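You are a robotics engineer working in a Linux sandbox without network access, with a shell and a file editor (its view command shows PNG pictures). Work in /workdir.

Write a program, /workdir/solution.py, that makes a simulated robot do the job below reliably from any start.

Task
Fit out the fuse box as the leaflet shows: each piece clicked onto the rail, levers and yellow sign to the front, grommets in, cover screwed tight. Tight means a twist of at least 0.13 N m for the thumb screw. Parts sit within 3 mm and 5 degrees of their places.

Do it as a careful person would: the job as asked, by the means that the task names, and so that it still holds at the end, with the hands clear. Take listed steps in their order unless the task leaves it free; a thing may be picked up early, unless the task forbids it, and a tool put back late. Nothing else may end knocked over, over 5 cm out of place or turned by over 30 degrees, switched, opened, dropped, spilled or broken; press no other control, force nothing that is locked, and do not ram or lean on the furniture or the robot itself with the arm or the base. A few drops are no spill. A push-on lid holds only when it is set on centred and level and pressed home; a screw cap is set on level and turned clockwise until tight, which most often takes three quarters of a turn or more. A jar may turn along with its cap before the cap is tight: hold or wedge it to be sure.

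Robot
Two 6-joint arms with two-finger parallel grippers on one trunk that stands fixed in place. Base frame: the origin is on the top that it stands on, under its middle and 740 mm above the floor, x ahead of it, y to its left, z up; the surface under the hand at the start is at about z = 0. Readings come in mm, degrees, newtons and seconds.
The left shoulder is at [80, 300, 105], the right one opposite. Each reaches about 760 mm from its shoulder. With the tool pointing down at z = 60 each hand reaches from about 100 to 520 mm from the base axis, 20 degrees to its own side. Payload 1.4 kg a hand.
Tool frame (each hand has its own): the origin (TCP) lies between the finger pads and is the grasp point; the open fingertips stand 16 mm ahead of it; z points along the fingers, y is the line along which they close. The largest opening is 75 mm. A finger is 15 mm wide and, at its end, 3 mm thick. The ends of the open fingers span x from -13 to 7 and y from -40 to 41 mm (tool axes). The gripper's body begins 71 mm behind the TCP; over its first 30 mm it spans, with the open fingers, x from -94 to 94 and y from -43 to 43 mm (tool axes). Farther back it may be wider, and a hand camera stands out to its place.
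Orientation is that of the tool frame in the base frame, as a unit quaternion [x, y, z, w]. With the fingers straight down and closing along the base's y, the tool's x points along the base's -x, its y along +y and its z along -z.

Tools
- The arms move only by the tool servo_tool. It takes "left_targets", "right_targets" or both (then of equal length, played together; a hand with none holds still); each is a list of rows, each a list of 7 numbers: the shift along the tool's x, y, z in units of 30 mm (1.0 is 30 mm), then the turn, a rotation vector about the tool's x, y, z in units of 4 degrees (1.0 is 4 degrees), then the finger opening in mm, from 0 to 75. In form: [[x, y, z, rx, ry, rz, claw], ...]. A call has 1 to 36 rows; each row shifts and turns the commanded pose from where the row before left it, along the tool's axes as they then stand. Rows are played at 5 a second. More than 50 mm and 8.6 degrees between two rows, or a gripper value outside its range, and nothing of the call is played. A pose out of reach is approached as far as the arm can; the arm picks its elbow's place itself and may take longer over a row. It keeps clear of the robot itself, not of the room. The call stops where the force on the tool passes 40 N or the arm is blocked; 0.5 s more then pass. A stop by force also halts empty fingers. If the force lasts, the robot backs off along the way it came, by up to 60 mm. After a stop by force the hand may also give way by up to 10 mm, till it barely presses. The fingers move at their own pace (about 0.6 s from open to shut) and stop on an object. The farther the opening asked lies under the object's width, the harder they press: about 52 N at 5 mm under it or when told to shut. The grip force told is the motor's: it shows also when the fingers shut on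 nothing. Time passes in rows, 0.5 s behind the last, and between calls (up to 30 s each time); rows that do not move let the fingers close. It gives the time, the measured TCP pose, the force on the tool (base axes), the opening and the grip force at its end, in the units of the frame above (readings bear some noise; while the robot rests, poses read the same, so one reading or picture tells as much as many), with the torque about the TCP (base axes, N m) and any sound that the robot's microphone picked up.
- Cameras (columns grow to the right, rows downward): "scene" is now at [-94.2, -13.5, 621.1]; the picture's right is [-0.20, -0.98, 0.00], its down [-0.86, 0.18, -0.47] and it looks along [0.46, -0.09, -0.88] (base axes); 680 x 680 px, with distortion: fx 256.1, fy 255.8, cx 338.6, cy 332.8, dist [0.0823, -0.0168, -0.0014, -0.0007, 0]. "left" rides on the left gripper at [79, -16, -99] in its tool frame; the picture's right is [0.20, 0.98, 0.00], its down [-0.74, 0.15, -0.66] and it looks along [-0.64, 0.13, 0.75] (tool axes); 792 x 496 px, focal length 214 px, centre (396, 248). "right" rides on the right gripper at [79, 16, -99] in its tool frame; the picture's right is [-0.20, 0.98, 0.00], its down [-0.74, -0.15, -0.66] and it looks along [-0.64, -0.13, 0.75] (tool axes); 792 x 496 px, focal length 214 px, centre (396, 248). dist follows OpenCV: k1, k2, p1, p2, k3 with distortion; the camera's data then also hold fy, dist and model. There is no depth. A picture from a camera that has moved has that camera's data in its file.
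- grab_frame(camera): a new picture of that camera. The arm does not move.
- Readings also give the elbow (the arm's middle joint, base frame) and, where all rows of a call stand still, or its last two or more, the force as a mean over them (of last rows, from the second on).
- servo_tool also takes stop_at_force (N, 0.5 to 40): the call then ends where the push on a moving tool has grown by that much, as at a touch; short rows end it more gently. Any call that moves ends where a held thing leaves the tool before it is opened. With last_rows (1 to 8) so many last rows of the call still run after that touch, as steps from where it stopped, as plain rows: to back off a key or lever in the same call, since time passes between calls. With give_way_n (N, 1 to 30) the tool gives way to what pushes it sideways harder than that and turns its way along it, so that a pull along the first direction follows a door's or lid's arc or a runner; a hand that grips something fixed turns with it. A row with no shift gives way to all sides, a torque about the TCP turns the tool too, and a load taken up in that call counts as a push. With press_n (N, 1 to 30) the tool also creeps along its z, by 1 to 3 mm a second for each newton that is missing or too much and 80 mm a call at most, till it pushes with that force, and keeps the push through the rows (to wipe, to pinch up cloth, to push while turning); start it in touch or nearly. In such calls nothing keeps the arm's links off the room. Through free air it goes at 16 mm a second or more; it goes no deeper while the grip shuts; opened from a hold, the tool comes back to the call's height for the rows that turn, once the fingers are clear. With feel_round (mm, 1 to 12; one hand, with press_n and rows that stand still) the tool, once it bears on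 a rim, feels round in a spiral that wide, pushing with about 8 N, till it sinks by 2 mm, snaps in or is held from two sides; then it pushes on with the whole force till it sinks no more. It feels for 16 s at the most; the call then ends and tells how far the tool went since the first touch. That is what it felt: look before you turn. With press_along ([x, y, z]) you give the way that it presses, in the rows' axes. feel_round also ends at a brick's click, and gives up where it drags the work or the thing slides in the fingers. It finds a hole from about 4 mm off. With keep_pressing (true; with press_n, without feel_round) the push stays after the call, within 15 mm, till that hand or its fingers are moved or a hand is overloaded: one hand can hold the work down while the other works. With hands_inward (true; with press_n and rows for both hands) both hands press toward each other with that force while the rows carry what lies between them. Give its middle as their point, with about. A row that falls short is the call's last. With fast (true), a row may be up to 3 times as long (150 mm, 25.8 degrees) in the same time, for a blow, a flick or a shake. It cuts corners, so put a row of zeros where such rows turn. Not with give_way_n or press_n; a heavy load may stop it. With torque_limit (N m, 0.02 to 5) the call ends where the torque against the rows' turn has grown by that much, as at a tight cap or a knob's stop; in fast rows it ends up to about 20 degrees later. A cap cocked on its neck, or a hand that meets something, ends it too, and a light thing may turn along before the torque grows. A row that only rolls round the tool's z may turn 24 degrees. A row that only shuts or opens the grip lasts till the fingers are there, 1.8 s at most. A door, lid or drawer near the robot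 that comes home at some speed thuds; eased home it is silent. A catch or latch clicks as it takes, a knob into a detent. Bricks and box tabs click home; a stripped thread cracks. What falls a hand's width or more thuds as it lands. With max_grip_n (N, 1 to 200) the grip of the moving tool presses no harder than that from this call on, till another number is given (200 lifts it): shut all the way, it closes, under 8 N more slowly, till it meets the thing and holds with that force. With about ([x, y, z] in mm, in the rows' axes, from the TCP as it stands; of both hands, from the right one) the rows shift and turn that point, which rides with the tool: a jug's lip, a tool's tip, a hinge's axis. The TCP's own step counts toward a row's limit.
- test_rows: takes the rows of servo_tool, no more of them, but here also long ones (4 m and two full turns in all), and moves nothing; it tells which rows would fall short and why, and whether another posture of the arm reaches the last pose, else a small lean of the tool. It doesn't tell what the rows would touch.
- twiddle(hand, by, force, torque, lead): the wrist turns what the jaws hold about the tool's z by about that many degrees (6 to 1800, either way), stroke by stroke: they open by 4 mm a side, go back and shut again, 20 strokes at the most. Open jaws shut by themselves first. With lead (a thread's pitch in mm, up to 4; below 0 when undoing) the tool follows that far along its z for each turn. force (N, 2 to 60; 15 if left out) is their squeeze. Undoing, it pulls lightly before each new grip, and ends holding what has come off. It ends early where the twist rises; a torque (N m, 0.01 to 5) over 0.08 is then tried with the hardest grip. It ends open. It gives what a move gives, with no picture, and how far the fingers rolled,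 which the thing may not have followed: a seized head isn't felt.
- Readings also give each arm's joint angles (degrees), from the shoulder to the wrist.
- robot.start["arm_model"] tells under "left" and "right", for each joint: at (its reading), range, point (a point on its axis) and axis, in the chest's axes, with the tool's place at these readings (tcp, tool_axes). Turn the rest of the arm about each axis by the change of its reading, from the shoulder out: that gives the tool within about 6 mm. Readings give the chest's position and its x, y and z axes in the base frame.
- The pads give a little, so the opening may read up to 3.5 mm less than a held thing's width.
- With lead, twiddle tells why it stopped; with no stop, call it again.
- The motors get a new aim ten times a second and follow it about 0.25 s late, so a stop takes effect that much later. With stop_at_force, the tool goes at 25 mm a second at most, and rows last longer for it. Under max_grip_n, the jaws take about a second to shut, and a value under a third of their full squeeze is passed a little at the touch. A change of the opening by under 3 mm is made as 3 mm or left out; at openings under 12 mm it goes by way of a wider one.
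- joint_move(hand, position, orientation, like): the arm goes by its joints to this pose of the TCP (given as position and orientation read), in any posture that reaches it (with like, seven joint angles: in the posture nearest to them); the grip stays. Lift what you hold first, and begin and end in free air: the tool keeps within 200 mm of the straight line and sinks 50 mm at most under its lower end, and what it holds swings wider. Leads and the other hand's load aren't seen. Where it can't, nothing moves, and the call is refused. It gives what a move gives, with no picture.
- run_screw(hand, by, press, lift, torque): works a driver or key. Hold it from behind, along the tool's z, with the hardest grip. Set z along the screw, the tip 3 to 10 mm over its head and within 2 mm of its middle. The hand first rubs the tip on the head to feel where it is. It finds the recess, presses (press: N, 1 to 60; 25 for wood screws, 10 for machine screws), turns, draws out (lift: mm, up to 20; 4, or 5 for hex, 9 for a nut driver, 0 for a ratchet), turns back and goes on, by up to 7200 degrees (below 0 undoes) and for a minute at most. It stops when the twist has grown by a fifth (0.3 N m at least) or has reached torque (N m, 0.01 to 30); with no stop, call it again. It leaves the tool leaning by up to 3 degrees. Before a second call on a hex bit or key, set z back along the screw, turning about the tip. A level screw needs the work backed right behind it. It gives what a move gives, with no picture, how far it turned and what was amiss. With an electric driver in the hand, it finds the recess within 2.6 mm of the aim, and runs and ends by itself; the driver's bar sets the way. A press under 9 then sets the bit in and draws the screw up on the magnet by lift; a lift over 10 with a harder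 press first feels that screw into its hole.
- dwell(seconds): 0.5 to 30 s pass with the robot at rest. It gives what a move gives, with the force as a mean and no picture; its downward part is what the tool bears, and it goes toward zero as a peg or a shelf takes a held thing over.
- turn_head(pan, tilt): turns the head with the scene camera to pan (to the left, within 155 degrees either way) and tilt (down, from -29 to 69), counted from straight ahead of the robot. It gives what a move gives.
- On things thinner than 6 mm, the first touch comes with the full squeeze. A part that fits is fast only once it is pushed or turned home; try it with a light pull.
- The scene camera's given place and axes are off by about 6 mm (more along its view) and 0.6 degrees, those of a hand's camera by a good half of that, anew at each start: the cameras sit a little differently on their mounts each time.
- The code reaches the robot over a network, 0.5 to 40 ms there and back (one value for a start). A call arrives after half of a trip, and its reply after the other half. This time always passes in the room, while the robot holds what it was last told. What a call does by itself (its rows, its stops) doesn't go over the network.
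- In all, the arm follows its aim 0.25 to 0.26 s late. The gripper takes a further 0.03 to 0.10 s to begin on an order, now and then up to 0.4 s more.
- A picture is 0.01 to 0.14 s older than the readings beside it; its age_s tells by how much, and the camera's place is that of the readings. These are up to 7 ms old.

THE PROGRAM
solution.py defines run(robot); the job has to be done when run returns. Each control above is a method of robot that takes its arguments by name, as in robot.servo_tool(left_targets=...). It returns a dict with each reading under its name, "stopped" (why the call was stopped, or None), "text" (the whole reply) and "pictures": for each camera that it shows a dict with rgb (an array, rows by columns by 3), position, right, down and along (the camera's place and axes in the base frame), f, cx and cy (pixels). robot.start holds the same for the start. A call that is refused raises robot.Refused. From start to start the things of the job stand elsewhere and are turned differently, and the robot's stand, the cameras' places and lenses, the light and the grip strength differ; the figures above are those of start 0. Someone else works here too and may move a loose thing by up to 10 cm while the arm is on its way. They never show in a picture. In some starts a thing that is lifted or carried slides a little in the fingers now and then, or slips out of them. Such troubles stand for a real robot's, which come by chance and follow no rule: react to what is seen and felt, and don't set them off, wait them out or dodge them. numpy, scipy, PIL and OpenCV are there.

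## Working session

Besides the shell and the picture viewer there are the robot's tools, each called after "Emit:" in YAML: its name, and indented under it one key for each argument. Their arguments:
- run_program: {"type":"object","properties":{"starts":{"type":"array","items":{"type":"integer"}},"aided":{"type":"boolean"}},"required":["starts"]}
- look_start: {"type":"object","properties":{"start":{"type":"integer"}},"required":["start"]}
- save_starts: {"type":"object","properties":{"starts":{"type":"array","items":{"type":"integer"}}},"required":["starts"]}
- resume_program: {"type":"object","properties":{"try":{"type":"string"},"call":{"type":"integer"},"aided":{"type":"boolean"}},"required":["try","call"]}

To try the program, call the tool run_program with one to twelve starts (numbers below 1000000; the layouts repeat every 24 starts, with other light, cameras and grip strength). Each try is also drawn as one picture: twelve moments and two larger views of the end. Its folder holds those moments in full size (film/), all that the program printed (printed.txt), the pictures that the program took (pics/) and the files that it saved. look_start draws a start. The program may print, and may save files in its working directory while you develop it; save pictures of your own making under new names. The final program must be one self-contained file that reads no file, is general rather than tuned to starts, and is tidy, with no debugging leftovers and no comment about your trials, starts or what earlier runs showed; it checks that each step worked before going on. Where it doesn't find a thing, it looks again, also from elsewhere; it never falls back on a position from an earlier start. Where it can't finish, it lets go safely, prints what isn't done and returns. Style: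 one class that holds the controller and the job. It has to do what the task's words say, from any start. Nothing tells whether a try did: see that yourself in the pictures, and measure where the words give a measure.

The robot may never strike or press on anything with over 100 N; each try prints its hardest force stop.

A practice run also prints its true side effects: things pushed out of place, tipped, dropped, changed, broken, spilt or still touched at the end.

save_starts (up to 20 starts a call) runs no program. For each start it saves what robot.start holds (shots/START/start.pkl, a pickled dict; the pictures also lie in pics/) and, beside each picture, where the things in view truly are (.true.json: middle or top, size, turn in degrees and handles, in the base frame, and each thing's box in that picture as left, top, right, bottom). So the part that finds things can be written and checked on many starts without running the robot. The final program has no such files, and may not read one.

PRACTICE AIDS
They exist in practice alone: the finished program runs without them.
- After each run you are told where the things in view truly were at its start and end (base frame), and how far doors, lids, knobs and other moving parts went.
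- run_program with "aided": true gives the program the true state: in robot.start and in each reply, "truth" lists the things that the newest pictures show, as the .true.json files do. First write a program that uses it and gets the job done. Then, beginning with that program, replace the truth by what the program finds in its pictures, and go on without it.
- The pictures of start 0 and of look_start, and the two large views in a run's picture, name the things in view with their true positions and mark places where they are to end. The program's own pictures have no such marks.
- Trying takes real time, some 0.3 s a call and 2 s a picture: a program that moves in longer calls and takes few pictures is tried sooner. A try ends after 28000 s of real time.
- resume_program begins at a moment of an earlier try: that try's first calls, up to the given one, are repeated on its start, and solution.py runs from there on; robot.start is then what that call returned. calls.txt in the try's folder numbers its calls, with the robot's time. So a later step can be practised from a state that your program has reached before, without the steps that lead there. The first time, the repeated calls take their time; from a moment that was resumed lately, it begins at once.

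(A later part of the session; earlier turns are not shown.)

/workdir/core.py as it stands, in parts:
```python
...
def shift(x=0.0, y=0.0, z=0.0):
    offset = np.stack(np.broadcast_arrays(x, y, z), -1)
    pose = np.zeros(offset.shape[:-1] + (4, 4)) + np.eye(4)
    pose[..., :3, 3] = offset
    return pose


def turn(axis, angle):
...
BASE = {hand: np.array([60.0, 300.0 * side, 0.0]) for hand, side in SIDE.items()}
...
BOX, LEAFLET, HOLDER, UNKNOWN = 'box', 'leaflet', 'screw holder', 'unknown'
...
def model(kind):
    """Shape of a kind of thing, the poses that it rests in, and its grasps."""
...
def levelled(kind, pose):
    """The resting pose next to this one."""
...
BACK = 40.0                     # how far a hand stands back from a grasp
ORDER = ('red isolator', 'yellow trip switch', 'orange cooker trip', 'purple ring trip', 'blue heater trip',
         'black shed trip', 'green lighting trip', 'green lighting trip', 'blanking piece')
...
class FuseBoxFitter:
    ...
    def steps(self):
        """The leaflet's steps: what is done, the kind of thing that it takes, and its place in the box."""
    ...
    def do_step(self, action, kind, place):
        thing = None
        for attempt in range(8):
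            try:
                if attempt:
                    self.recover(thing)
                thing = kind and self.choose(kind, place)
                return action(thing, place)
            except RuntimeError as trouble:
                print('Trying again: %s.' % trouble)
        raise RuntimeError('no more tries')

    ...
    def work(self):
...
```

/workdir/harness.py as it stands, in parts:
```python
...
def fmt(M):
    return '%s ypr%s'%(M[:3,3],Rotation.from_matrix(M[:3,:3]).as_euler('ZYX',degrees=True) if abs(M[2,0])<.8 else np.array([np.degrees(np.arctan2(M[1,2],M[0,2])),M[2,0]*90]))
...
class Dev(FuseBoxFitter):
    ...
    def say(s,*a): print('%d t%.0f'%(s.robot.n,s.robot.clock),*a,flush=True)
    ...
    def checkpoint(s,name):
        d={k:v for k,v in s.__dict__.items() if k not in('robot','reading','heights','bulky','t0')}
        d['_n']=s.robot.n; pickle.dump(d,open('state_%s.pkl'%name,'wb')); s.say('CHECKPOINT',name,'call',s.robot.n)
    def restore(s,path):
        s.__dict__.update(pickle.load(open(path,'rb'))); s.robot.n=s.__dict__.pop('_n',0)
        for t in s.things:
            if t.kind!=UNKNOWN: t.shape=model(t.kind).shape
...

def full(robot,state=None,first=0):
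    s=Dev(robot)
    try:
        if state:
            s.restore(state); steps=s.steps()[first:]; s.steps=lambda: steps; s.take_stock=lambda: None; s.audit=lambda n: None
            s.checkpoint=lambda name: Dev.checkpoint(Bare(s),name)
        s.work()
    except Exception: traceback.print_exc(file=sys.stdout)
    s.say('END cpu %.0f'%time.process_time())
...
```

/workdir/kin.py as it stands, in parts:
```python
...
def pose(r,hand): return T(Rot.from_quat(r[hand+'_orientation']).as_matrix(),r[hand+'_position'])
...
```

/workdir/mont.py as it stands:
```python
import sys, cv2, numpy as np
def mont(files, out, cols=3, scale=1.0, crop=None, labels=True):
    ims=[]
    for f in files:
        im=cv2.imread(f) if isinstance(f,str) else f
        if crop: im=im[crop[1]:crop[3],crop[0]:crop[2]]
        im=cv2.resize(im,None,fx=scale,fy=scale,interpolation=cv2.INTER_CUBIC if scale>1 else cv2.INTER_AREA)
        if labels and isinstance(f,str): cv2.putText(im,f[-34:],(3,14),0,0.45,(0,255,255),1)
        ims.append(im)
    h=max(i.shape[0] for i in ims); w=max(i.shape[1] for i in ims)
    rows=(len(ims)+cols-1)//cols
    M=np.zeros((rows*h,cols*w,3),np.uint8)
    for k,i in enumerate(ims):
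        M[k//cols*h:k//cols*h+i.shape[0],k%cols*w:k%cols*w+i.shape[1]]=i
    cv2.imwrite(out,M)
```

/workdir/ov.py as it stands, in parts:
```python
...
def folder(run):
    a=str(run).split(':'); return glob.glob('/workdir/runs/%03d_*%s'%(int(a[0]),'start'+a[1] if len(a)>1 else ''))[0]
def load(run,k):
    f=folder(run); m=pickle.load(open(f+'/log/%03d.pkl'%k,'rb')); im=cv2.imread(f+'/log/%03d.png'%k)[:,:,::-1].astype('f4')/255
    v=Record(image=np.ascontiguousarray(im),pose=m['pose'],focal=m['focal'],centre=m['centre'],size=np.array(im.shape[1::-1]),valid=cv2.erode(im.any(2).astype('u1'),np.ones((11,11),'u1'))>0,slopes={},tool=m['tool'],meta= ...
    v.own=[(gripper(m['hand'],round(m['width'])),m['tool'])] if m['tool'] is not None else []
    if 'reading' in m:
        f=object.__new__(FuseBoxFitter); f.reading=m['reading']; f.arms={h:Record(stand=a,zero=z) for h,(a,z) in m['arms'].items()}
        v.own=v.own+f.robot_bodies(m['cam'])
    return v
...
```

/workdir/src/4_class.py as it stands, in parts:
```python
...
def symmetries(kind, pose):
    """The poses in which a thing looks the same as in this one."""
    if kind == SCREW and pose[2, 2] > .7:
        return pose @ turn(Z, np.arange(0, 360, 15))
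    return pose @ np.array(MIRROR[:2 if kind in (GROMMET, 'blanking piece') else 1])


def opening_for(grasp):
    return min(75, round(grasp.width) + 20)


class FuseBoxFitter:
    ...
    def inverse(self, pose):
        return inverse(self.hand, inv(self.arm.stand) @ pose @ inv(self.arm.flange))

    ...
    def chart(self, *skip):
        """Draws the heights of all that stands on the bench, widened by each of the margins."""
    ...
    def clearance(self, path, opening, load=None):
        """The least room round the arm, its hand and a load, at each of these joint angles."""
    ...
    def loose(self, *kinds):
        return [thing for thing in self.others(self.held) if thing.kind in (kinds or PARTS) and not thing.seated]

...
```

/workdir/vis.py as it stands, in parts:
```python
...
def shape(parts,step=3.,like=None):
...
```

```bash
cd /workdir && python - <<'E'
p='harness.py'; s=open(p).read()
a=s.index("def full(robot")
s=s[:a]+'''def full(robot,state=None,first=0,cls=None):
    out=sys.stdout; sys.stdout=open('log.txt','w',buffering=1)
    s=(cls or Dev)(robot)
    try:
        if state:
            s.restore(state); steps=s.steps()[first:]; s.steps=lambda: steps; s.take_stock=lambda: None; s.audit=lambda n: None
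            s.checkpoint=lambda name: Dev.checkpoint(Bare(s),name)
        s.work()
    except Exception: traceback.print_exc(file=sys.stdout); print('Stopped: CRASH')
    s.say('END cpu %.0f'%time.process_time()); sys.stdout.close(); sys.stdout=out
    L=[l.strip()[:70] for l in open('log.txt') if re.match('Trying|Stopped|The fuse|While|.*END cpu',l)]
    print(' | '.join('%s%s'%(l.replace('Trying again: ',''),' x%d'%len(g) if len(g)>1 else '') for l,g in ((l,list(g)) for l,g in itertools.groupby(L)))[-600:])
def Bare(s):
    b=object.__new__(Dev); b.__dict__.update({k:v for k,v in s.__dict__.items() if not callable(v) or k=='robot'}); return b
'''
open(p,'w').write(s)
E
for n in 2 3 4 5 6 7 10 12 13 20; do cp runs/034_start$n/printed.txt runs/034_start$n/log.txt; echo "== $n: $(grep -E '^Trying|STOP stopped.*(force|left the|blocked)' runs/034_start$n/log.txt | sed 's/Trying again: //; s/.*\[\([0-9]*\)\] STOP.*: the \(force\|held\)/[\1]\2/' | cut -c1-48 | uniq -c | awk '{$1=$1};1' | tr '\n' '|')"; done
```

```text
== 2: 1 [196]held thing left the tool; the commanded pos|1 the yellow trip switch slipped out.|1 [235]held thing left the tool; the commanded pos|1 the orange cooker trip slipped out.|1 [250]held thing left the tool; the commanded pos|1 the orange cooker trip slipped out.|8 no grasp for the green lighting trip.|
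== 3: 1 the grommet does not go into its notch.|1 the black shed trip is not where it was.|1 the blanking piece does not click in.|
== 4: 1 the grommet does not go into its notch.|8 no grasp for the red isolator.|
== 5: 
== 6: 
== 7: 
== 10: 
== 12: 1 the hand did not arrive.|1 the hand is held up.|1 the green lighting trip did not stay as it was s|1 no green lighting trip is to be seen.|2 the green lighting trip is not where it was.|1 no free way for the arm.|1 no green lighting trip is to be seen.|2 the green lighting trip is not where it was.|
== 13: 1 [576]force on the tool passed its limit at 41 N|1 [577]force on the tool passed its limit at 44 N|1 [590]force on the tool passed its limit at 41 N|1 [591]force on the tool passed its limit at 45 N|8 no grasp for the thumb screw.|
== 20: 1 the grommet does not go into its notch.|1 the cable grommet did not stay as it was set dow|1 [445]force on the tool passed its limit at 41 N|8 no grasp for the green lighting trip.|
```

```bash
cd /workdir && cat > off.py <<'E'
from harness import *
from ov import folder,load,draw,bodies
from mont import mont
def offline(run,state=None,k=None):
    f=folder(run); S=sorted(glob.glob(f+'/state_*.pkl'),key=os.path.getmtime)
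    s=object.__new__(FuseBoxFitter); s.__dict__.update(pickle.load(open(f+'/state_%s.pkl'%state if state else S[-1],'rb')))
    k=k or s.k; m=pickle.load(open(f+'/log/%03d.pkl'%k,'rb')); s.reading=m['reading']
    for t in s.things:
        if t.kind!=UNKNOWN: t.shape=model(t.kind).shape
    return s
def why(s,thing,pose=None):
    s.chart(thing); G=model(thing.kind).grasps
    for p in symmetries(thing.kind,levelled(thing.kind,thing.pose if pose is None else pose))[:2]:
      for g in G:
        t=p@g.pose
        if t[2,2]>-.3: continue
        q,sl=s.inverse(t); qb,sb=s.inverse(t@shift(z=-BACK))
        if sl>-3: print('  w%d lean %4d down %.2f slack %.1f back %.1f room %.1f %.1f'%(g.width,g.lean,t[2,2],sl,sb,*s.clearance(np.array([q,qb]),opening_for(g))),q.round())
E
python - <<'E'
from off import *
for run,kind in (('34:2',ORDER[6]),('34:4',ORDER[0]),('34:20',ORDER[6])):
    s=offline(run)
    for t in s.loose(kind):
        print(run,fmt(t.pose),'r',norm(t.pose[:2,3]-BASE[s.hand][:2]).round(),[ (o.kind,o.shape.middle.round()) for o in s.loose(UNKNOWN)][:6]); why(s,t)
E
```

```text
34:2 [479.1 696.8   8.9] ypr[-131.7   90. ] r 577.0 []
  w45 lean  -24 down -0.41 slack 45.2 back 36.9 room -95.6 -62.5 [ 41.  26. 127. -38.   7.   3.]
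  w45 lean  -36 down -0.59 slack 56.6 back 50.2 room -87.8 -52.7 [ 41.  25. 115. -14.   6.   4.]
  w45 lean  -44 down -0.69 slack 66.3 back 61.3 room -76.1 -35.4 [ 42.  28. 106.   1.   5.   4.]
  w45 lean  -50 down -0.77 slack 73.6 back 70.4 room -72.4 -38.1 [42. 31. 98. 13.  4.  5.]
  w45 lean  -56 down -0.83 slack 64.3 back 60.3 room -68.9 -41.2 [42. 35. 89. 24.  4.  5.]
  w45 lean  -66 down -0.91 slack 45.6 back 40.8 room -71.7 -29.2 [42. 43. 72. 42.  3.  5.]
  w45 lean  -78 down -0.98 slack 18.0 back 11.8 room -67.7 -28.6 [43. 58. 42. 68.  1.  5.]
34:2 [487.6 750.4   8.1] ypr[103.8  90. ] r 621.0 []
  w44 lean  -46 down -0.72 slack 35.0 back 40.3 room -22.0 0.0 [ 56.  53.  59.  33. -27. -33.]
  w44 lean  -54 down -0.81 slack 14.6 back 20.0 room 0.0 8.0 [ 54.  62.  39.  51. -22. -35.]
34:4 [514.4 717.2  18.2] ypr[-36.  90.] r 617.0 [('unknown', array([  86., 1112.,   18.])), ('unknown', array([122., 752.,  18.])), ('unknown', array([ 116., 1112.,   18.])), ('unknown', array([ 146., 1083.,   18.])), ('unknown', array([393., 697.,  18.]))]
  w44 lean  -46 down -0.72 slack 51.4 back 58.2 room -47.0 -20.8 [36. 45. 75. 17. 13. 12.]
  w44 lean  -54 down -0.81 slack 35.2 back 41.1 room -52.3 -5.2 [37. 52. 59. 34. 10. 13.]
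34:20 [403.9 809.8   8. ] ypr[30.4 90. ] r 615.0 []
```

```bash
cd /workdir && python - <<'E'
from off import *
for k in (ORDER[0],ORDER[3]):
    print([(g.width,g.lean,round(g.cost,1)) for g in model(k).grasps[:len(model(k).grasps)//2]])
s=offline('34:20'); t=s.loose(ORDER[6])[0]; p=levelled(t.kind,t.pose)
for g in model(t.kind).grasps:
    T=p@g.pose
    if T[2,2]<-.3:
        q,sl=s.inverse(T); print(g.width,g.lean,'%.2f'%T[2,2],T[:3,3],q.round(),sl.round())
# reach table
for lean in (0,15,30,45,60,75):
    out=[]
    for way in (0,180):
        r=np.arange(400,800); T=shift(60+r,300,12)@turn(Y,180-lean)@turn(Z,way); q,sl=inverse('left',T); out.append(r[sl>3].max() if (sl>3).any() else None)
    T=shift(60+r,300,12)@turn(Y,180-lean)@turn(Z,90); q,sl=inverse('left',T); out.append(r[sl>3].max() if (sl>3).any() else None)
    print(lean,out)
E
```

```text
[(45, 12, np.float32(0.5)), (45, 12, np.float32(0.6)), (45, 0, np.float32(0.5)), (45, 0, np.float32(0.5)), (45, -12, np.float32(0.6)), (45, -12, np.float32(0.5)), (45, -24, np.float32(0.7)), (45, -24, np.float32(0.4)), (45, -36, np.float32(0.8)), (45, -36, np.float32(0.4)), (45, -44, np.float32(0.7)), (45, -44, np.float32(0.4)), (45, -50, np.float32(0.7)), (45, -50, np.float32(0.4)), (45, -56, np.float32(0.6)), (45, -56, np.float32(0.4)), (45, -66, np.float32(0.5)), (45, -66, np.float32(0.5)), (45, -78, np.float32(0.5)), (45, -78, np.float32(0.7)), (45, -90, np.float32(0.4)), (45, -90, np.float32(1.0)), (45, -105, np.float32(0.5)), (45, -105, np.float32(2.1)), (45, -120, np.float32(0.8)), (45, -130, np.float32(1.2)), (45, -136, np.float32(1.4)), (44.0, -46, np.float32(1.8)), (44.0, -46, np.float32(1.4)), (44.0, -54, np.float32(1.7)), (44.0, -54, np.float32(1.4)), (44.0, -70, np.float32(1.6)), (44.0, -70, np.float32(1.6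)), (44.0, -90, np.float32(1.4)), (44.0, -90, np.float32(2.1)), (44.0, -110, np.float32(1.6)), (44.0, -126, np.float32(2.0)), (44.0, -134, np.float32(2.4)), (44.0, -46, np.float32(1.8)), (44.0, -46, np.float32(1.4)), (44.0, -54, np.float32(1.7)), (44.0, -54, np.float32(1.4)), (44.0, -70, np.float32(1.6)), (44.0, -70, np.float32(1.6)), (44.0, -90, np.float32(1.4)), (44.0, -90, np.float32(2.1)), (44.0, -110, np.float32(1.6)), (44.0, -126, np.float32(2.0)), (44.0, -134, np.float32(2.4))]
[(45, 12, np.float32(2.3)), (45, 12, np.float32(0.9)), (45, 0, np.float32(1.4)), (45, 0, np.float32(0.7)), (45, -12, np.float32(1.1)), (45, -12, np.float32(0.9)), (45, -24, np.float32(1.0)), (45, -24, np.float32(1.0)), (45, -36, np.float32(1.0)), (45, -36, np.float32(1.0)), (45, -44, np.float32(0.9)), (45, -44, np.float32(1.0)), (45, -50, np.float32(1.0)), (45, -50, np.float32(1.0)), (45, -56, np.float32(1.0)), (45, -56, np.float32(0.9)), (45, -66, np.float32(0.9)), (45, -66, np.float32(1.0)), (45, -78, np.float32(0.8)), (45, -78, np.float32(1.0)), (45, -90, np.float32(0.7)), (45, -90, np.float32(1.2)), (45, -105, np.float32(0.9)), (45, -105, np.float32(2.1)), (45, -120, np.float32(1.0)), (45, -130, np.float32(1.2)), (45, -136, np.float32(1.4)), (44.0, -46, np.float32(2.0)), (44.0, -46, np.float32(2.0)), (44.0, -54, np.float32(2.1)), (44.0, -54, np.float32(2.0)), (44.0, -70, np.float32(2.0)), (44.0, -70, np.float32(2.0)), (44.0, -90, np.float32(1.7)), (44.0, -90, np.float32(2.4)), (44.0, -110, np.float32(2.1)), (44.0, -126, np.float32(2.2)), (44.0, -134, np.float32(2.5)), (44.0, -46, np.float32(2.0)), (44.0, -46, np.float32(2.0)), (44.0, -54, np.float32(2.1)), (44.0, -54, np.float32(2.0)), (44.0, -70, np.float32(2.0)), (44.0, -70, np.float32(2.0)), (44.0, -90, np.float32(1.7)), (44.0, -90,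 np.float32(2.4)), (44.0, -110, np.float32(2.1)), (44.0, -126, np.float32(2.2)), (44.0, -134, np.float32(2.5))]
45 -24 -0.41 [458.6 842.   18.4] [ 47.  92.  14. 139.  15.  -7.] -51.0
45 -24 -0.41 [458.6 842.   15.4] [ 48.  87.  14. 145.  16. 173.] -57.0
45 -36 -0.59 [458.6 842.   17.9] [ 48.  89.  14. 130.  14. -10.] -42.0
45 -36 -0.59 [458.6 842.   17.4] [ 49.  84.  14. 135.  15. 169.] -51.0
45 -44 -0.69 [457.7 841.5  18.4] [ 48.  87.  14. 124.  12. -12.] -36.0
45 -44 -0.69 [457.7 841.5  18.4] [ 49.  82.  14. 129.  14. 167.] -49.0
45 -50 -0.77 [457.3 841.2  18.9] [ 48.  85.  14. 120.  11. -14.] -32.0
45 -50 -0.77 [457.3 841.2  18.9] [ 50.  81.  14. 124.  12. 165.] -47.0
45 -56 -0.83 [456.4 840.7  19.4] [ 48.  84.  14. 115.  10. -15.] -27.0
45 -56 -0.83 [456.9 841.   19.4] [ 50.  80.  14. 119.  11. 164.] -46.0
45 -66 -0.91 [454.7 839.7  19.9] [ 49.  82.  14. 107.   7. -17.] -19.0
45 -66 -0.91 [457.3 841.2  19.9] [ 51.  78.  14. 111.   8. 161.] -43.0
45 -78 -0.98 [452.6 838.4  19.4] [ 50.  80.  14.  98.   4. -19.] -10.0
45 -78 -0.98 [458.2 841.7  19.4] [ 52.  77.  14. 101.   5. 159.] -41.0
45 -90 -1.00 [449.5 836.6  18.4] [ 51.  78.  14.  89.  -0. -20.] -10.0
45 -90 -1.00 [459.5 842.5  20.4] [ 53.  76.  14.  90.   0. 158.] -40.0
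45 -105 -0.97 [449.5 836.6  19.4] [ 52.  76.  14.  76.  -5. -21.] -10.0
45 -105 -0.97 [458.6 842.   24.9] [ 54.  76.  14.  77.  -6. 157.] -39.0
45 -120 -0.87 [450.  836.9  19.4] [ 54.  76.  14.  62. -11. -20.] -10.0
45 -130 -0.77 [450.8 837.4  18.9] [ 55.  77.  14.  52. -15. -19.] -10.0
45 -136 -0.69 [452.1 838.2  18.4] [ 55.  78.  14.  45. -18. -18.] -10.0
44.0 -46 -0.72 [443.8 785.2  18.9] [ 36.  83.  14.  79.  44. -98.] -10.0
44.0 -46 -0.72 [443.8 785.2  18.9] [42. 77. 14. 79. 43. 74.] -10.0
44.0 -54 -0.81 [443.3 786.   19.9] [ 37.  81.  14.  81.  36. -98.] -10.0
44.0 -54 -0.81 [443.3 786.   19.9] [44. 76. 14. 81. 35. 73.] -10.0
44.0 -70 -0.94 [441.8 788.6  20.4] [  41.   78.   14.   85.   20. -101.] -10.0
44.0 -70 -0.94 [443.3 786.   20.4] [48. 75. 14. 85. 19. 71.] -10.0
44.0 -90 -1.00 [439.  793.4  18.9] [  47.   76.   14.   91.   -0. -106.] -10.0
44.0 -90 -1.00 [444.9 783.4  20.4] [53. 76. 14. 90.  0. 68.] -10.0
44.0 -110 -0.94 [439.  793.4  20.4] [  52.   76.   14.   98.  -19. -112.] -10.0
44.0 -126 -0.81 [439.  793.4  19.9] [  55.   78.   14.  106.  -32. -120.] -18.0
44.0 -134 -0.72 [439.8 792.1  19.9] [  57.   79.   14.  111.  -38. -125.] -23.0
44.0 -46 -0.72 [401.8 856.7  18.9] [ 67.  85.  14. 111. -34.  45.] -23.0
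44.0 -46 -0.72 [401.8 856.7  18.9] [  63.   80.   14.  114.  -36. -131.] -26.0
44.0 -54 -0.81 [402.3 855.9  19.9] [ 66.  83.  14. 106. -28.  49.] -18.0
44.0 -54 -0.81 [402.3 855.9  19.9] [  61.   79.   14.  108.  -30. -126.] -20.0
44.0 -70 -0.94 [403.8 853.3  20.4] [ 63.  80.  14.  98. -16.  56.] -10.0
44.0 -70 -0.94 [402.3 855.9  20.4] [  57.   77.   14.   99.  -18. -118.] -11.0
44.0 -90 -1.00 [406.6 848.5  18.9] [59. 77. 14. 89.  0. 62.] -10.0
44.0 -90 -1.00 [400.8 858.4  20.4] [  53.   76.   14.   90.   -0. -112.] -10.0
44.0 -110 -0.94 [406.6 848.5  20.4] [54. 76. 14. 82. 19. 65.] -10.0
44.0 -126 -0.81 [406.6 848.5  19.9] [50. 77. 14. 76. 34. 66.] -10.0
44.0 -134 -0.72 [405.8 849.8  19.9] [49. 77. 14. 72. 42. 65.] -10.0
0 [np.int64(465), None, np.int64(507)]
15 [np.int64(529), None, np.int64(573)]
30 [np.int64(596), None, np.int64(638)]
45 [np.int64(660), None, np.int64(695)]
60 [np.int64(714), None, np.int64(738)]
75 [np.int64(753), None, np.int64(762)]
```

```bash
cd /workdir && for n in 3 4 20; do echo == $n; awk '/CHECKPOINT stock/{p=1} /CHECKPOINT s1 /{p=0} p' runs/034_start$n/log.txt | grep -vE " see (leaf|cov|thum|scre)|plan" | sed 's/ lag \[[^]]*\]//; s/^[0-9]* t[0-9]* //' | cut -c1-105 | head -42; done
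```

```text
== 3
CHECKPOINT stock call 76
#36 see cable grommet True 0.69 moved [ 3.9 -3.1 -0.3  0.1  0.  -1.3] facing 0.0 TRUE [335.0, -82.0, 13.0
#37 grip 0.51 n62 [ 1.7  0.5 -1.7  0.   1.2  0.1] w 12.9
#37 box 0.80 n266 [-1.2  0.4  0.3 -0.  -0.1  0.1]
over [  3.9  -0.1  35.5  -0.  -12.3   0.1] F [-1.9, 0.1, -0.7] w 12.9
dip [  3.6  -0.5  26.5  -0.4 -12.4   0.2] F [0.5, 0.3, 1.3] w 12.9
#38 grip 0.51 n59 [-0.8  0.2  0.9  0.1  1.5  0. ] w 12.9
#38 box 0.80 n264 [-0.   0.5  0.7  0.  -0.1 -0.1]
over [  3.5   0.2  35.2   0.3 -13.1  -0.1] F [-1.8, 1.1, -1.4] w 12.9
dip [  4.1  -0.3  26.4  -0.2 -13.1  -0. ] F [0.0, 0.8, 0.8] w 12.9
#39 grip 0.56 n67 [ 0.1 -0.  -0.4  0.1 -0.1  0. ] w 12.9
#39 box 0.79 n259 [ 0.2  0.8  0.7 -0.  -0.1 -0.2]
over [  4.7  -0.   34.9   0.  -13.1   0.3] F [-0.5, -1.2, 0.0] w 12.9
dip [  4.   -0.1  26.5  -0.1 -13.1   0.2] F [0.0, -0.1, 0.6] w 12.9
#40 grip 0.57 n68 [-0.  -0.   0.1  0.   0.   0. ] w 12.9
#40 box 0.79 n261 [-1.1  0.7  0.7 -0.  -0.1  0.1]
over [  4.5  -0.1  35.1  -0.1 -13.1  -0.1] F [-1.7, -0.4, -0.8] w 12.9
dip [  4.1  -0.5  26.3  -0.4 -13.1  -0.1] F [1.0, 0.2, -0.1] w 12.9
#41 grip 0.56 n67 [-0.  -0.  -0.   0.1  0.2  0. ] w 12.9
#41 box 0.78 n257 [-0.6  0.4  0.6 -0.  -0.1  0.1]
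over [  3.7   0.7  35.3   0.2 -12.8  -0.3] F [1.1, -0.1, 0.8] w 12.9
dip [  4.3  -1.   26.8  -0.3 -12.8  -0.2] F [1.1, 0.3, 1.8] w 12.9
Trying again: the grommet does not go into its notch.
RECOVER cable grommet held True w 12.9 tool [349.5 422.2 105.7]
#42 grip 0.58 n70 [ 0.2 -0.1 -0.3  0.1  0.2  0. ] w 12.9
#43 see cable grommet True 0.49 moved [-0.5  1.  -0.3 -0.2  0.2 -0.5] facing 0.0 TRUE [424.0, 410.0, 13.0
#44 see cable grommet True 0.59 moved [ 0.3 -1.1 -0.4  0.1  0.1 -0.1] facing 0.0 TRUE [424.0, 410.0, 13.0
#45 grip 0.57 n69 [-0.1  0.5 -0.3  0.   1.4  0.1] w 12.9
#45 box 0.80 n271 [ 0.1  0.8  0.2 -0.  -0.1 -0.2]
over [  3.4   0.3  35.7  -0.2 -12.4   0.1] F [0.4, -0.1, 1.7] w 12.9
dip [  3.   -0.4  26.2  -0.2 -12.4   0.1] F [-0.2, 0.1, 0.5] w 12.9
#46 grip 0.55 n67 [-0.5  0.1  0.6  0.   0.6  0. ] w 12.9
#46 box 0.80 n264 [-0.3  0.7  0.8 -0.  -0.1 -0.1]
over [  3.7   0.   34.5  -0.1 -13.2   0. ] F [0.6, -0.1, 0.2] w 12.9
dip [  4.5  -0.2  25.6  -0.1 -13.2  -0.1] F [0.7, -0.2, -0.3] w 12.9
hook [  3.   -0.4  24.7  -0.1 -13.3   0.2] F [0.6, 7.2, 1.5] w 12.9
level [ 3.   0.3 22.5  0.1 -4.   0.3] F [-0.1, 4.8, 0.2] w 12.9
half [ 2.3 -0.8 16.5 -0.3 -0.9  0.2] F [0.5, 4.0, 2.3] w 12.9
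press [ 2.4 -0.5 -0.4  0.  -0.4  0.2] F [1.1, 0.7, 4.2] w 12.9
press [ 1.7 -0.6 -0.9 -0.1 -0.2  0.2] F [2.1, 1.7, 12.9] w 12.9
press [ 1.8  2.9 -3.8  0.7  0.3  0.5] F [-0.1, 2.2, 22.3] w 12.9
relaxed [ 1.9 -0.6 -0.9  0.1 -0.2  0.3] F [-0.4, 0.0, -1.3] w 12.9
== 4
CHECKPOINT stock call 77
#36 see cable grommet True 0.72 moved [ 0.1 -0.4 -0.7  0.   0.2 -0.3] facing 0.0 TRUE [317.0, -79.0, 13.0
#37 grip 0.44 n53 [-1.7  0.4 -0.7  0.   1.7  0.1] w 13.2
#37 box 0.82 n272 [-0.5  0.5 -0.2 -0.1 -0.1  0.1]
over [  4.   -0.   35.2  -0.2 -12.4   0.2] F [-1.9, 0.5, -1.0] w 13.2
dip [  4.9  -0.4  26.5  -0.5 -13.    0.1] F [-0.4, 0.8, 2.1] w 13.2
#38 grip 0.47 n55 [-0.5  0.2  0.2  0.  -0.4  0. ] w 13.2
#38 box 0.82 n271 [ 0.3  0.7  0.3  0.  -0.2 -0.1]
over [  3.9  -0.7  35.3   0.1 -13.1   0.2] F [-2.8, 0.4, 0.1] w 13.2
dip [  5.6  -0.3  32.1  -0.4 -13.2   0.3] F [3.5, -0.8, 6.1] w 13.2
#39 grip 0.47 n56 [-0.3  0.1  0.6  0.  -0.3  0. ] w 13.2
#39 box 0.84 n278 [-0.3  0.5  0.4 -0.  -0.2  0. ]
over [  4.1  -0.1  36.    0.  -13.4   0. ] F [0.5, -0.4, 0.4] w 13.2
dip [  4.7   0.3  31.8  -0.3 -13.4   0. ] F [0.7, -1.1, 4.6] w 13.2
#40 grip 0.51 n59 [-0.8  0.2  1.4  0.   1.4  0. ] w 13.2
#40 box 0.84 n278 [-0.5  0.2  0.2 -0.1 -0.2  0.1]
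over [  3.6  -0.6  34.3   0.  -12.5   0.1] F [0.4, 0.3, -0.1] w 13.2
dip [  3.5   0.2  30.9  -0.1 -12.7  -0.1] F [1.9, -0.2, 7.0] w 13.2
#41 grip 0.53 n62 [-0.1 -0.  -0.   0.   0.2  0. ] w 13.2
#41 box 0.83 n277 [-0.4  0.1  0.2 -0.  -0.2  0. ]
over [  4.2   0.   34.3  -0.2 -12.8   0.3] F [1.5, 0.9, 1.0] w 13.2
dip [  4.2  -0.2  31.5  -0.4 -13.    0. ] F [0.3, 0.5, 3.9] w 13.2
Trying again: the grommet does not go into its notch.
RECOVER cable grommet held True w 13.2 tool [366.3 408.7 108.7]
#42 grip 0.64 n77 [ 0.7 -0.  -0.6  0.  -1.4 -0.1] w 13.2
#43 see cable grommet True 0.66 moved [-1.1 -2.4  0.7  0.1  0.3 -0.5] facing 0.0 TRUE [430.0, 344.0, 13.0
#44 see cable grommet True 0.71 moved [-0.5  0.6 -0.3  0.1  0.1  0.3] facing 0.0 TRUE [430.0, 344.0, 13.0
#45 grip 0.45 n56 [ 0.4  0.5 -0.1  0.   1.5  0.1] w 12.9
#45 box 0.81 n262 [-0.4  0.  -0.2 -0.1 -0.1  0.1]
over [  3.7   0.8  35.2   0.2 -12.4   0.1] F [0.0, 0.1, 1.1] w 12.9
dip [  3.6   1.3  25.6   0.4 -12.6   0.1] F [2.0, 0.5, 0.7] w 12.9
hook [  2.2   1.3  24.6   0.1 -12.7   0.4] F [1.3, 5.7, 1.5] w 12.9
level [ 2.3  1.7 22.   0.  -3.9  0.2] F [0.5, 5.5, 0.8] w 12.9
half [ 1.4  0.9 14.9  0.1 -0.7  0.1] F [0.8, 2.3, 2.0] w 12.9
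press [ 1.8  2.4  0.9  0.7 -0.3  0.2] F [3.6, 0.6, 5.6] w 12.9
press [ 0.9  1.7  1.1  0.4 -0.   0.2] F [3.6, 2.2, 17.4] w 12.9
press [ 0.7  4.5 -2.3  1.   0.5  0.3] F [2.3, 2.1, 25.4] w 12.9
relaxed [1.5 1.8 0.6 0.5 0.1 0.1] F [-2.2, -0.5, -0.3] w 12.9
CHECKPOINT s0 call 157
#46 see cable grommet True 0.63 moved [ 0.2  2.1 -0.4 -0.  -0.1 -0.5] facing 0.0 TRUE [376.0, -119.0, 13.
#47 grip 0.41 n51 [-0.5  0.2  1.4  0.   1.2  0.1] w 12.9
#47 box 0.70 n225 [-0.2  0.6  0.3 -0.1  0.2  0.1]
== 20
CHECKPOINT stock call 76
#36 see cable grommet True 0.55 moved [-1.   0.5 -1.1  0.3  0.1 -1. ] facing 0.0 TRUE [460.0, -74.0, 13.0
#37 grip 0.63 n93 [ 0.4  0.5  0.8 -0.1  1.6  0.1] w 12.9
#37 box 0.80 n263 [-0.5 -0.4 -0.6 -0.1 -0.   0. ]
over [  3.7  -0.2  34.7  -0.2 -12.5   0.3] F [2.3, -1.1, 1.1] w 12.9
dip [  2.2   0.4  27.7  -0.1 -12.5   0. ] F [0.7, -0.2, 3.1] w 12.9
#38 grip 0.62 n90 [-0.3  0.1  0.5 -0.  -0.   0. ] w 12.9
#38 box 0.78 n252 [ 0.5 -0.7  0.2 -0.1 -0.2 -0. ]
over [  4.    0.2  35.5   0.3 -12.9  -0.1] F [0.7, -1.2, -0.6] w 12.9
dip [  3.1   0.2  26.8   0.3 -12.9  -0.2] F [1.0, -0.6, 2.4] w 12.9
#39 grip 0.64 n93 [-0.1  0.1  0.3  0.  -0.3  0. ] w 12.9
#39 box 0.78 n251 [ 1.  -0.6 -0.6 -0.  -0.1  0. ]
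over [  4.2   0.6  35.6   0.2 -13.2  -0. ] F [-0.1, 0.3, -0.4] w 12.9
dip [  3.   -0.   27.4   0.3 -13.2  -0.1] F [-0.7, 1.1, 2.5] w 12.9
#40 grip 0.64 n93 [-0.1  0.   0.1  0.   0.   0. ] w 12.9
#40 box 0.78 n254 [ 0.3 -0.6 -0.3 -0.1 -0.2 -0. ]
over [  4.2   1.1  33.9   0.6 -13.   -0. ] F [-0.9, 0.0, -0.9] w 12.9
dip [  3.2   0.3  27.1   0.3 -13.1  -0.2] F [0.5, -1.7, 2.6] w 12.9
#41 grip 0.66 n96 [ 0. -0. -0.  0.  0.  0.] w 12.9
#41 box 0.77 n252 [ 0.2 -0.6 -0.5 -0.1 -0.1 -0. ]
over [  4.4   0.2  34.6   0.3 -13.2  -0.2] F [0.4, -0.7, -1.0] w 12.9
dip [  3.1  -0.1  27.3   0.2 -13.2  -0.2] F [1.1, -0.6, 3.7] w 12.9
Trying again: the grommet does not go into its notch.
RECOVER cable grommet held True w 12.9 tool [349.9 404.9 108.2]
#42 grip 0.42 n31 [-4.1  0.1 -7.6  0.  -0.  -0. ] w 12.9
#43 see cable grommet False 0.00 moved [ 0.  0. -0. -0.  0. -0.] facing 0.0 TRUE [443.0, 340.0, 13.0] y-6
Trying again: the cable grommet did not stay as it was set down.
RECOVER cable grommet held False w 32.9 tool [409.7 343.5  58.2]
  truth [([259.0, -66.0, 13.0], -73.0, 0), ([443.0, 340.0, 13.0], -6.0, 0)]
#45 id [433.1 343.2] 159 -> None | cabl 0.60/150/0.86/1.0
#46 id [432.8 342.2] 130 -> None | cabl 0.55/75/0.86/1.0
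#46 id [476.7 226.9] 54 -> None | cabl 0.51/121/-0.09/0.6 thum 0.42/15/0.24/0.0
#46 id [475.1 288.4] 25 -> None | thum 0.41/19/0.56/0.9
#47 id [434. 340.] 210 -> cable grommet | cabl 0.65/113/0.85/1.0
#47 id [473.4 229.9] 43 -> None | cabl 0.54/148/-0.15/0.6 thum 0.44/36/0.34/0.6
#47 id [471.9 299.5] 31 -> None | cabl 0.55/138/-0.21/0.8
#48 see cable grommet True 0.58 moved [-0.3 -1.2 -1.1 -0.   0.   0.2] facing 0.0 TRUE [443.0, 340.0, 13.0
#49 grip 0.49 n70 [-0.6  0.3  0.2  0.1  0.6  0.1] w 12.9
#49 box 0.83 n283 [-1.1 -0.7 -0.8 -0.1  0.1  0. ]
over [  4.3   0.4  34.2  -0.  -12.8  -0.2] F [0.9, -0.2, 0.2] w 12.9
dip [  2.2  -0.9  24.4  -0.1 -12.8  -0.2] F [-1.2, 0.6, 0.4] w 12.9
hook [  3.1  -0.5  25.   -0.2 -13.4   0.5] F [-1.7, 6.8, 2.2] w 12.9
```

```bash
cd /workdir && wc -l src/* && cat src/1_geometry.py && cat build.sh
```

```text
  166 src/1_geometry.py
  286 src/2_shapes.py
  270 src/3_vision.py
  812 src/4_class.py
  263 src/5_job.py
 1797 total
"""Fits out the fuse box: grommets, rail pieces, cover and thumb screws.

Things are known by their shapes and found by matching those shapes to the edges
in the cameras' pictures. The box serves as a target for calibrating the arms. A
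planner chooses grasps, and sets a thing down on the bench for a new grasp where
no single grasp takes it to its place.

Lengths are in mm and angles in degrees; poses are 4 x 4 matrices. The box's frame
has x to the right, y to the back and z up, with its origin on the bench.
"""
import functools
import itertools
from types import SimpleNamespace as Record

import cv2
import numpy as np
from numpy.linalg import inv, norm
from scipy.optimize import least_squares
from scipy.spatial import ConvexHull, cKDTree
from scipy.spatial.transform import Rotation

X, Y, Z = 0, 1, 2


# ---------------------------------------------------------------- rigid motions

def shift(x=0.0, y=0.0, z=0.0):
    offset = np.stack(np.broadcast_arrays(x, y, z), -1)
    pose = np.zeros(offset.shape[:-1] + (4, 4)) + np.eye(4)
    pose[..., :3, 3] = offset
    return pose


def turn(axis, angle):
    angle = np.radians(angle)
    i, j = (axis + 1) % 3, (axis + 2) % 3
    pose = np.zeros(np.shape(angle) + (4, 4)) + np.eye(4)
    pose[..., i, i] = pose[..., j, j] = np.cos(angle)
    pose[..., j, i], pose[..., i, j] = np.sin(angle), -np.sin(angle)
    return pose


def from_vector(vector):
    """The pose with this shift and rotation vector."""
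    vector = np.asarray(vector, float)
    pose = shift(*vector.T[:3])
    pose[..., :3, :3] = Rotation.from_rotvec(np.radians(vector[..., 3:])).as_matrix()
    return pose


def to_vector(pose):
    rotation = np.degrees(Rotation.from_matrix(pose[..., :3, :3]).as_rotvec())
    return np.concatenate([pose[..., :3, 3], rotation], -1)


def carry(pose, points):
    """Points moved by a pose, or by each of many."""
    points = np.asarray(points)
    if points.ndim == 1:
        return pose[..., :3, :3] @ points + pose[..., :3, 3]
    return points @ np.swapaxes(pose[..., :3, :3], -1, -2) + pose[..., None, :3, 3]


def apart(a, b):
    """Distance and angle between poses."""
    step = to_vector(inv(a) @ b)
    return norm(step[..., :3], axis=-1), norm(step[..., 3:], axis=-1)


def about(point, motion):
    return shift(*point) @ motion @ shift(*-np.asarray(point))


def grid(*ranges):
    return np.array(list(itertools.product(*ranges)), float)


def unit(vectors):
    return vectors / np.maximum(norm(vectors, axis=-1, keepdims=True), 1e-9)


def within(points, others, radius):
    """Which points lie near one of the others."""
    return cKDTree(others).query(points)[0] < radius if len(others) else np.zeros(len(points), bool)


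def densest(points, radius, weights=None):
    """Marks the points in the fullest ball of this radius."""
    if not len(points):
        return np.zeros(0, bool)
    near = norm(points[::len(points) // 200 + 1, None] - points, axis=2) < radius
    return near[np.argmax(near.sum(1) if weights is None else near @ weights)]


def rectangle(points, votes, angle):
    """The rectangle round the origin, turned by an angle, that holds most votes."""
    steps = np.arange(-1500, 1501, 10)
    total = np.histogram2d(*carry(turn(Z, -angle), points)[:, :2].T, [steps] * 2, weights=votes)[0]
    total, zero = np.pad(total.cumsum(0).cumsum(1), (1, 0)), len(steps) // 2
    ends = [[zero - 10, zero + 10], [zero - 10, zero + 10]]
    for axis in (X, Y) * 3:
        low, high = ends[1 - axis]
        strip = total.take(high, 1 - axis) - total.take(low, 1 - axis)
        ends[axis] = [zero - strip[zero::-1].argmin(), zero + strip[zero:].argmax()]
    (left, right), (front, back) = steps[ends]
    return Record(pose=turn(Z, angle), reach=np.array([right, back, -left, -front]), votes=np.ptp(strip[ends[Y]]))


# ---------------------------------------------------------------- the arms

SIDE = {'left': 1, 'right': -1}
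BASE = {hand: np.array([60.0, 300.0 * side, 0.0]) for hand, side in SIDE.items()}
JOINTS = ((Z, (0, 0, 0), 0), (Y, (20, 0, 105), 0), (Y, (0, 0, 264), -90),
          (Y, (245, 0, 60), -90), (X, (0, 0, -74), 0), (Z, (0, 0, 0), 0))
FLANGE = shift(-44, 0, -166.3) @ turn(Y, 180)
LOWEST = np.array([-140, -75, 24, -88, -88, -118])
HIGHEST = np.array([140, 115, 172, 88, 88, 118])
MASSES = ((1, 1.2, (0, 0, 132)), (2, 1.0, (125, 0, 50)), (3, 0.45, (0, 0, -55)),
          (4, 0.4, (0, 0, -10)), (6, 0.7, (-40, 0, -95)))
SAG = np.array([0, 0.06, 0, 0.52, 1.1, 0])          # degrees per N m, unseen by the motors
STIFFNESS = np.array([1.5, 1.5, 1.5, 0.18, 0.18, 0.18])     # N m per degree


def links(hand, q):
    """The frames of the six joints and of the tool."""
    q, frame, frames = np.asarray(q, float), shift(*BASE[hand]), []
    for k, (axis, place, rest) in enumerate(JOINTS):
        frame = frame @ shift(*place) @ turn(axis, q[..., k] + rest)
        frames.append(frame)
    return frames + [frame @ FLANGE]


def forward(hand, q):
    return links(hand, q)[-1]


def inverse(hand, pose):
    """Joint angles for tool poses, and the room left to the nearest joint limit."""
    wrist = pose @ inv(FLANGE)
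    x, y, z = np.moveaxis(wrist[..., :3, 3] - BASE[hand], -1, 0)
    swing = np.arctan2(y, x)
    rest = turn(Z, -np.degrees(swing)) @ wrist
    pitch = np.arctan2(rest[..., 0, 2], rest[..., 2, 2])
    out, up = np.hypot(x, y) + 74 * np.sin(pitch) - 20, z + 74 * np.cos(pitch) - 105
    upper, fore = 264, np.hypot(245, 60)
    bend = np.arccos(np.clip((out ** 2 + up ** 2 - upper ** 2 - fore ** 2) / (2 * upper * fore), -1, 1))
    shoulder = np.arctan2(out, up) - np.arctan2(fore * np.sin(bend), upper + fore * np.cos(bend))
    elbow = bend + np.arctan2(60, 245)
    q = np.degrees(np.stack([swing, shoulder, elbow, pitch + np.pi - shoulder - elbow,
                             np.arcsin(np.clip(-rest[..., 1, 2], -1, 1)),
                             np.arctan2(rest[..., 1, 0], rest[..., 1, 1])], -1))
    q = (q + 180) % 360 - 180
    return q, np.minimum(q - LOWEST, HIGHEST - q).min(-1)


def joint_torques(frames, point, force):
    return np.stack([(np.cross(point - frame[..., :3, 3], force) * frame[..., :3, axis]).sum(-1)
                     for frame, (axis, _, _) in zip(frames, JOINTS)], -1) / 1000


def sag(hand, q):
    frames = links(hand, q)
    return SAG * sum(joint_torques(frames, carry(frames[link], place), (0, 0, -9.81 * mass))
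                     * (np.arange(6) <= link) for link, mass, place in MASSES)


#!/bin/bash
cd /workdir && cat src/1_*.py src/2_*.py src/3_*.py src/4_*.py src/5_*.py > core.py 2>/dev/null
```

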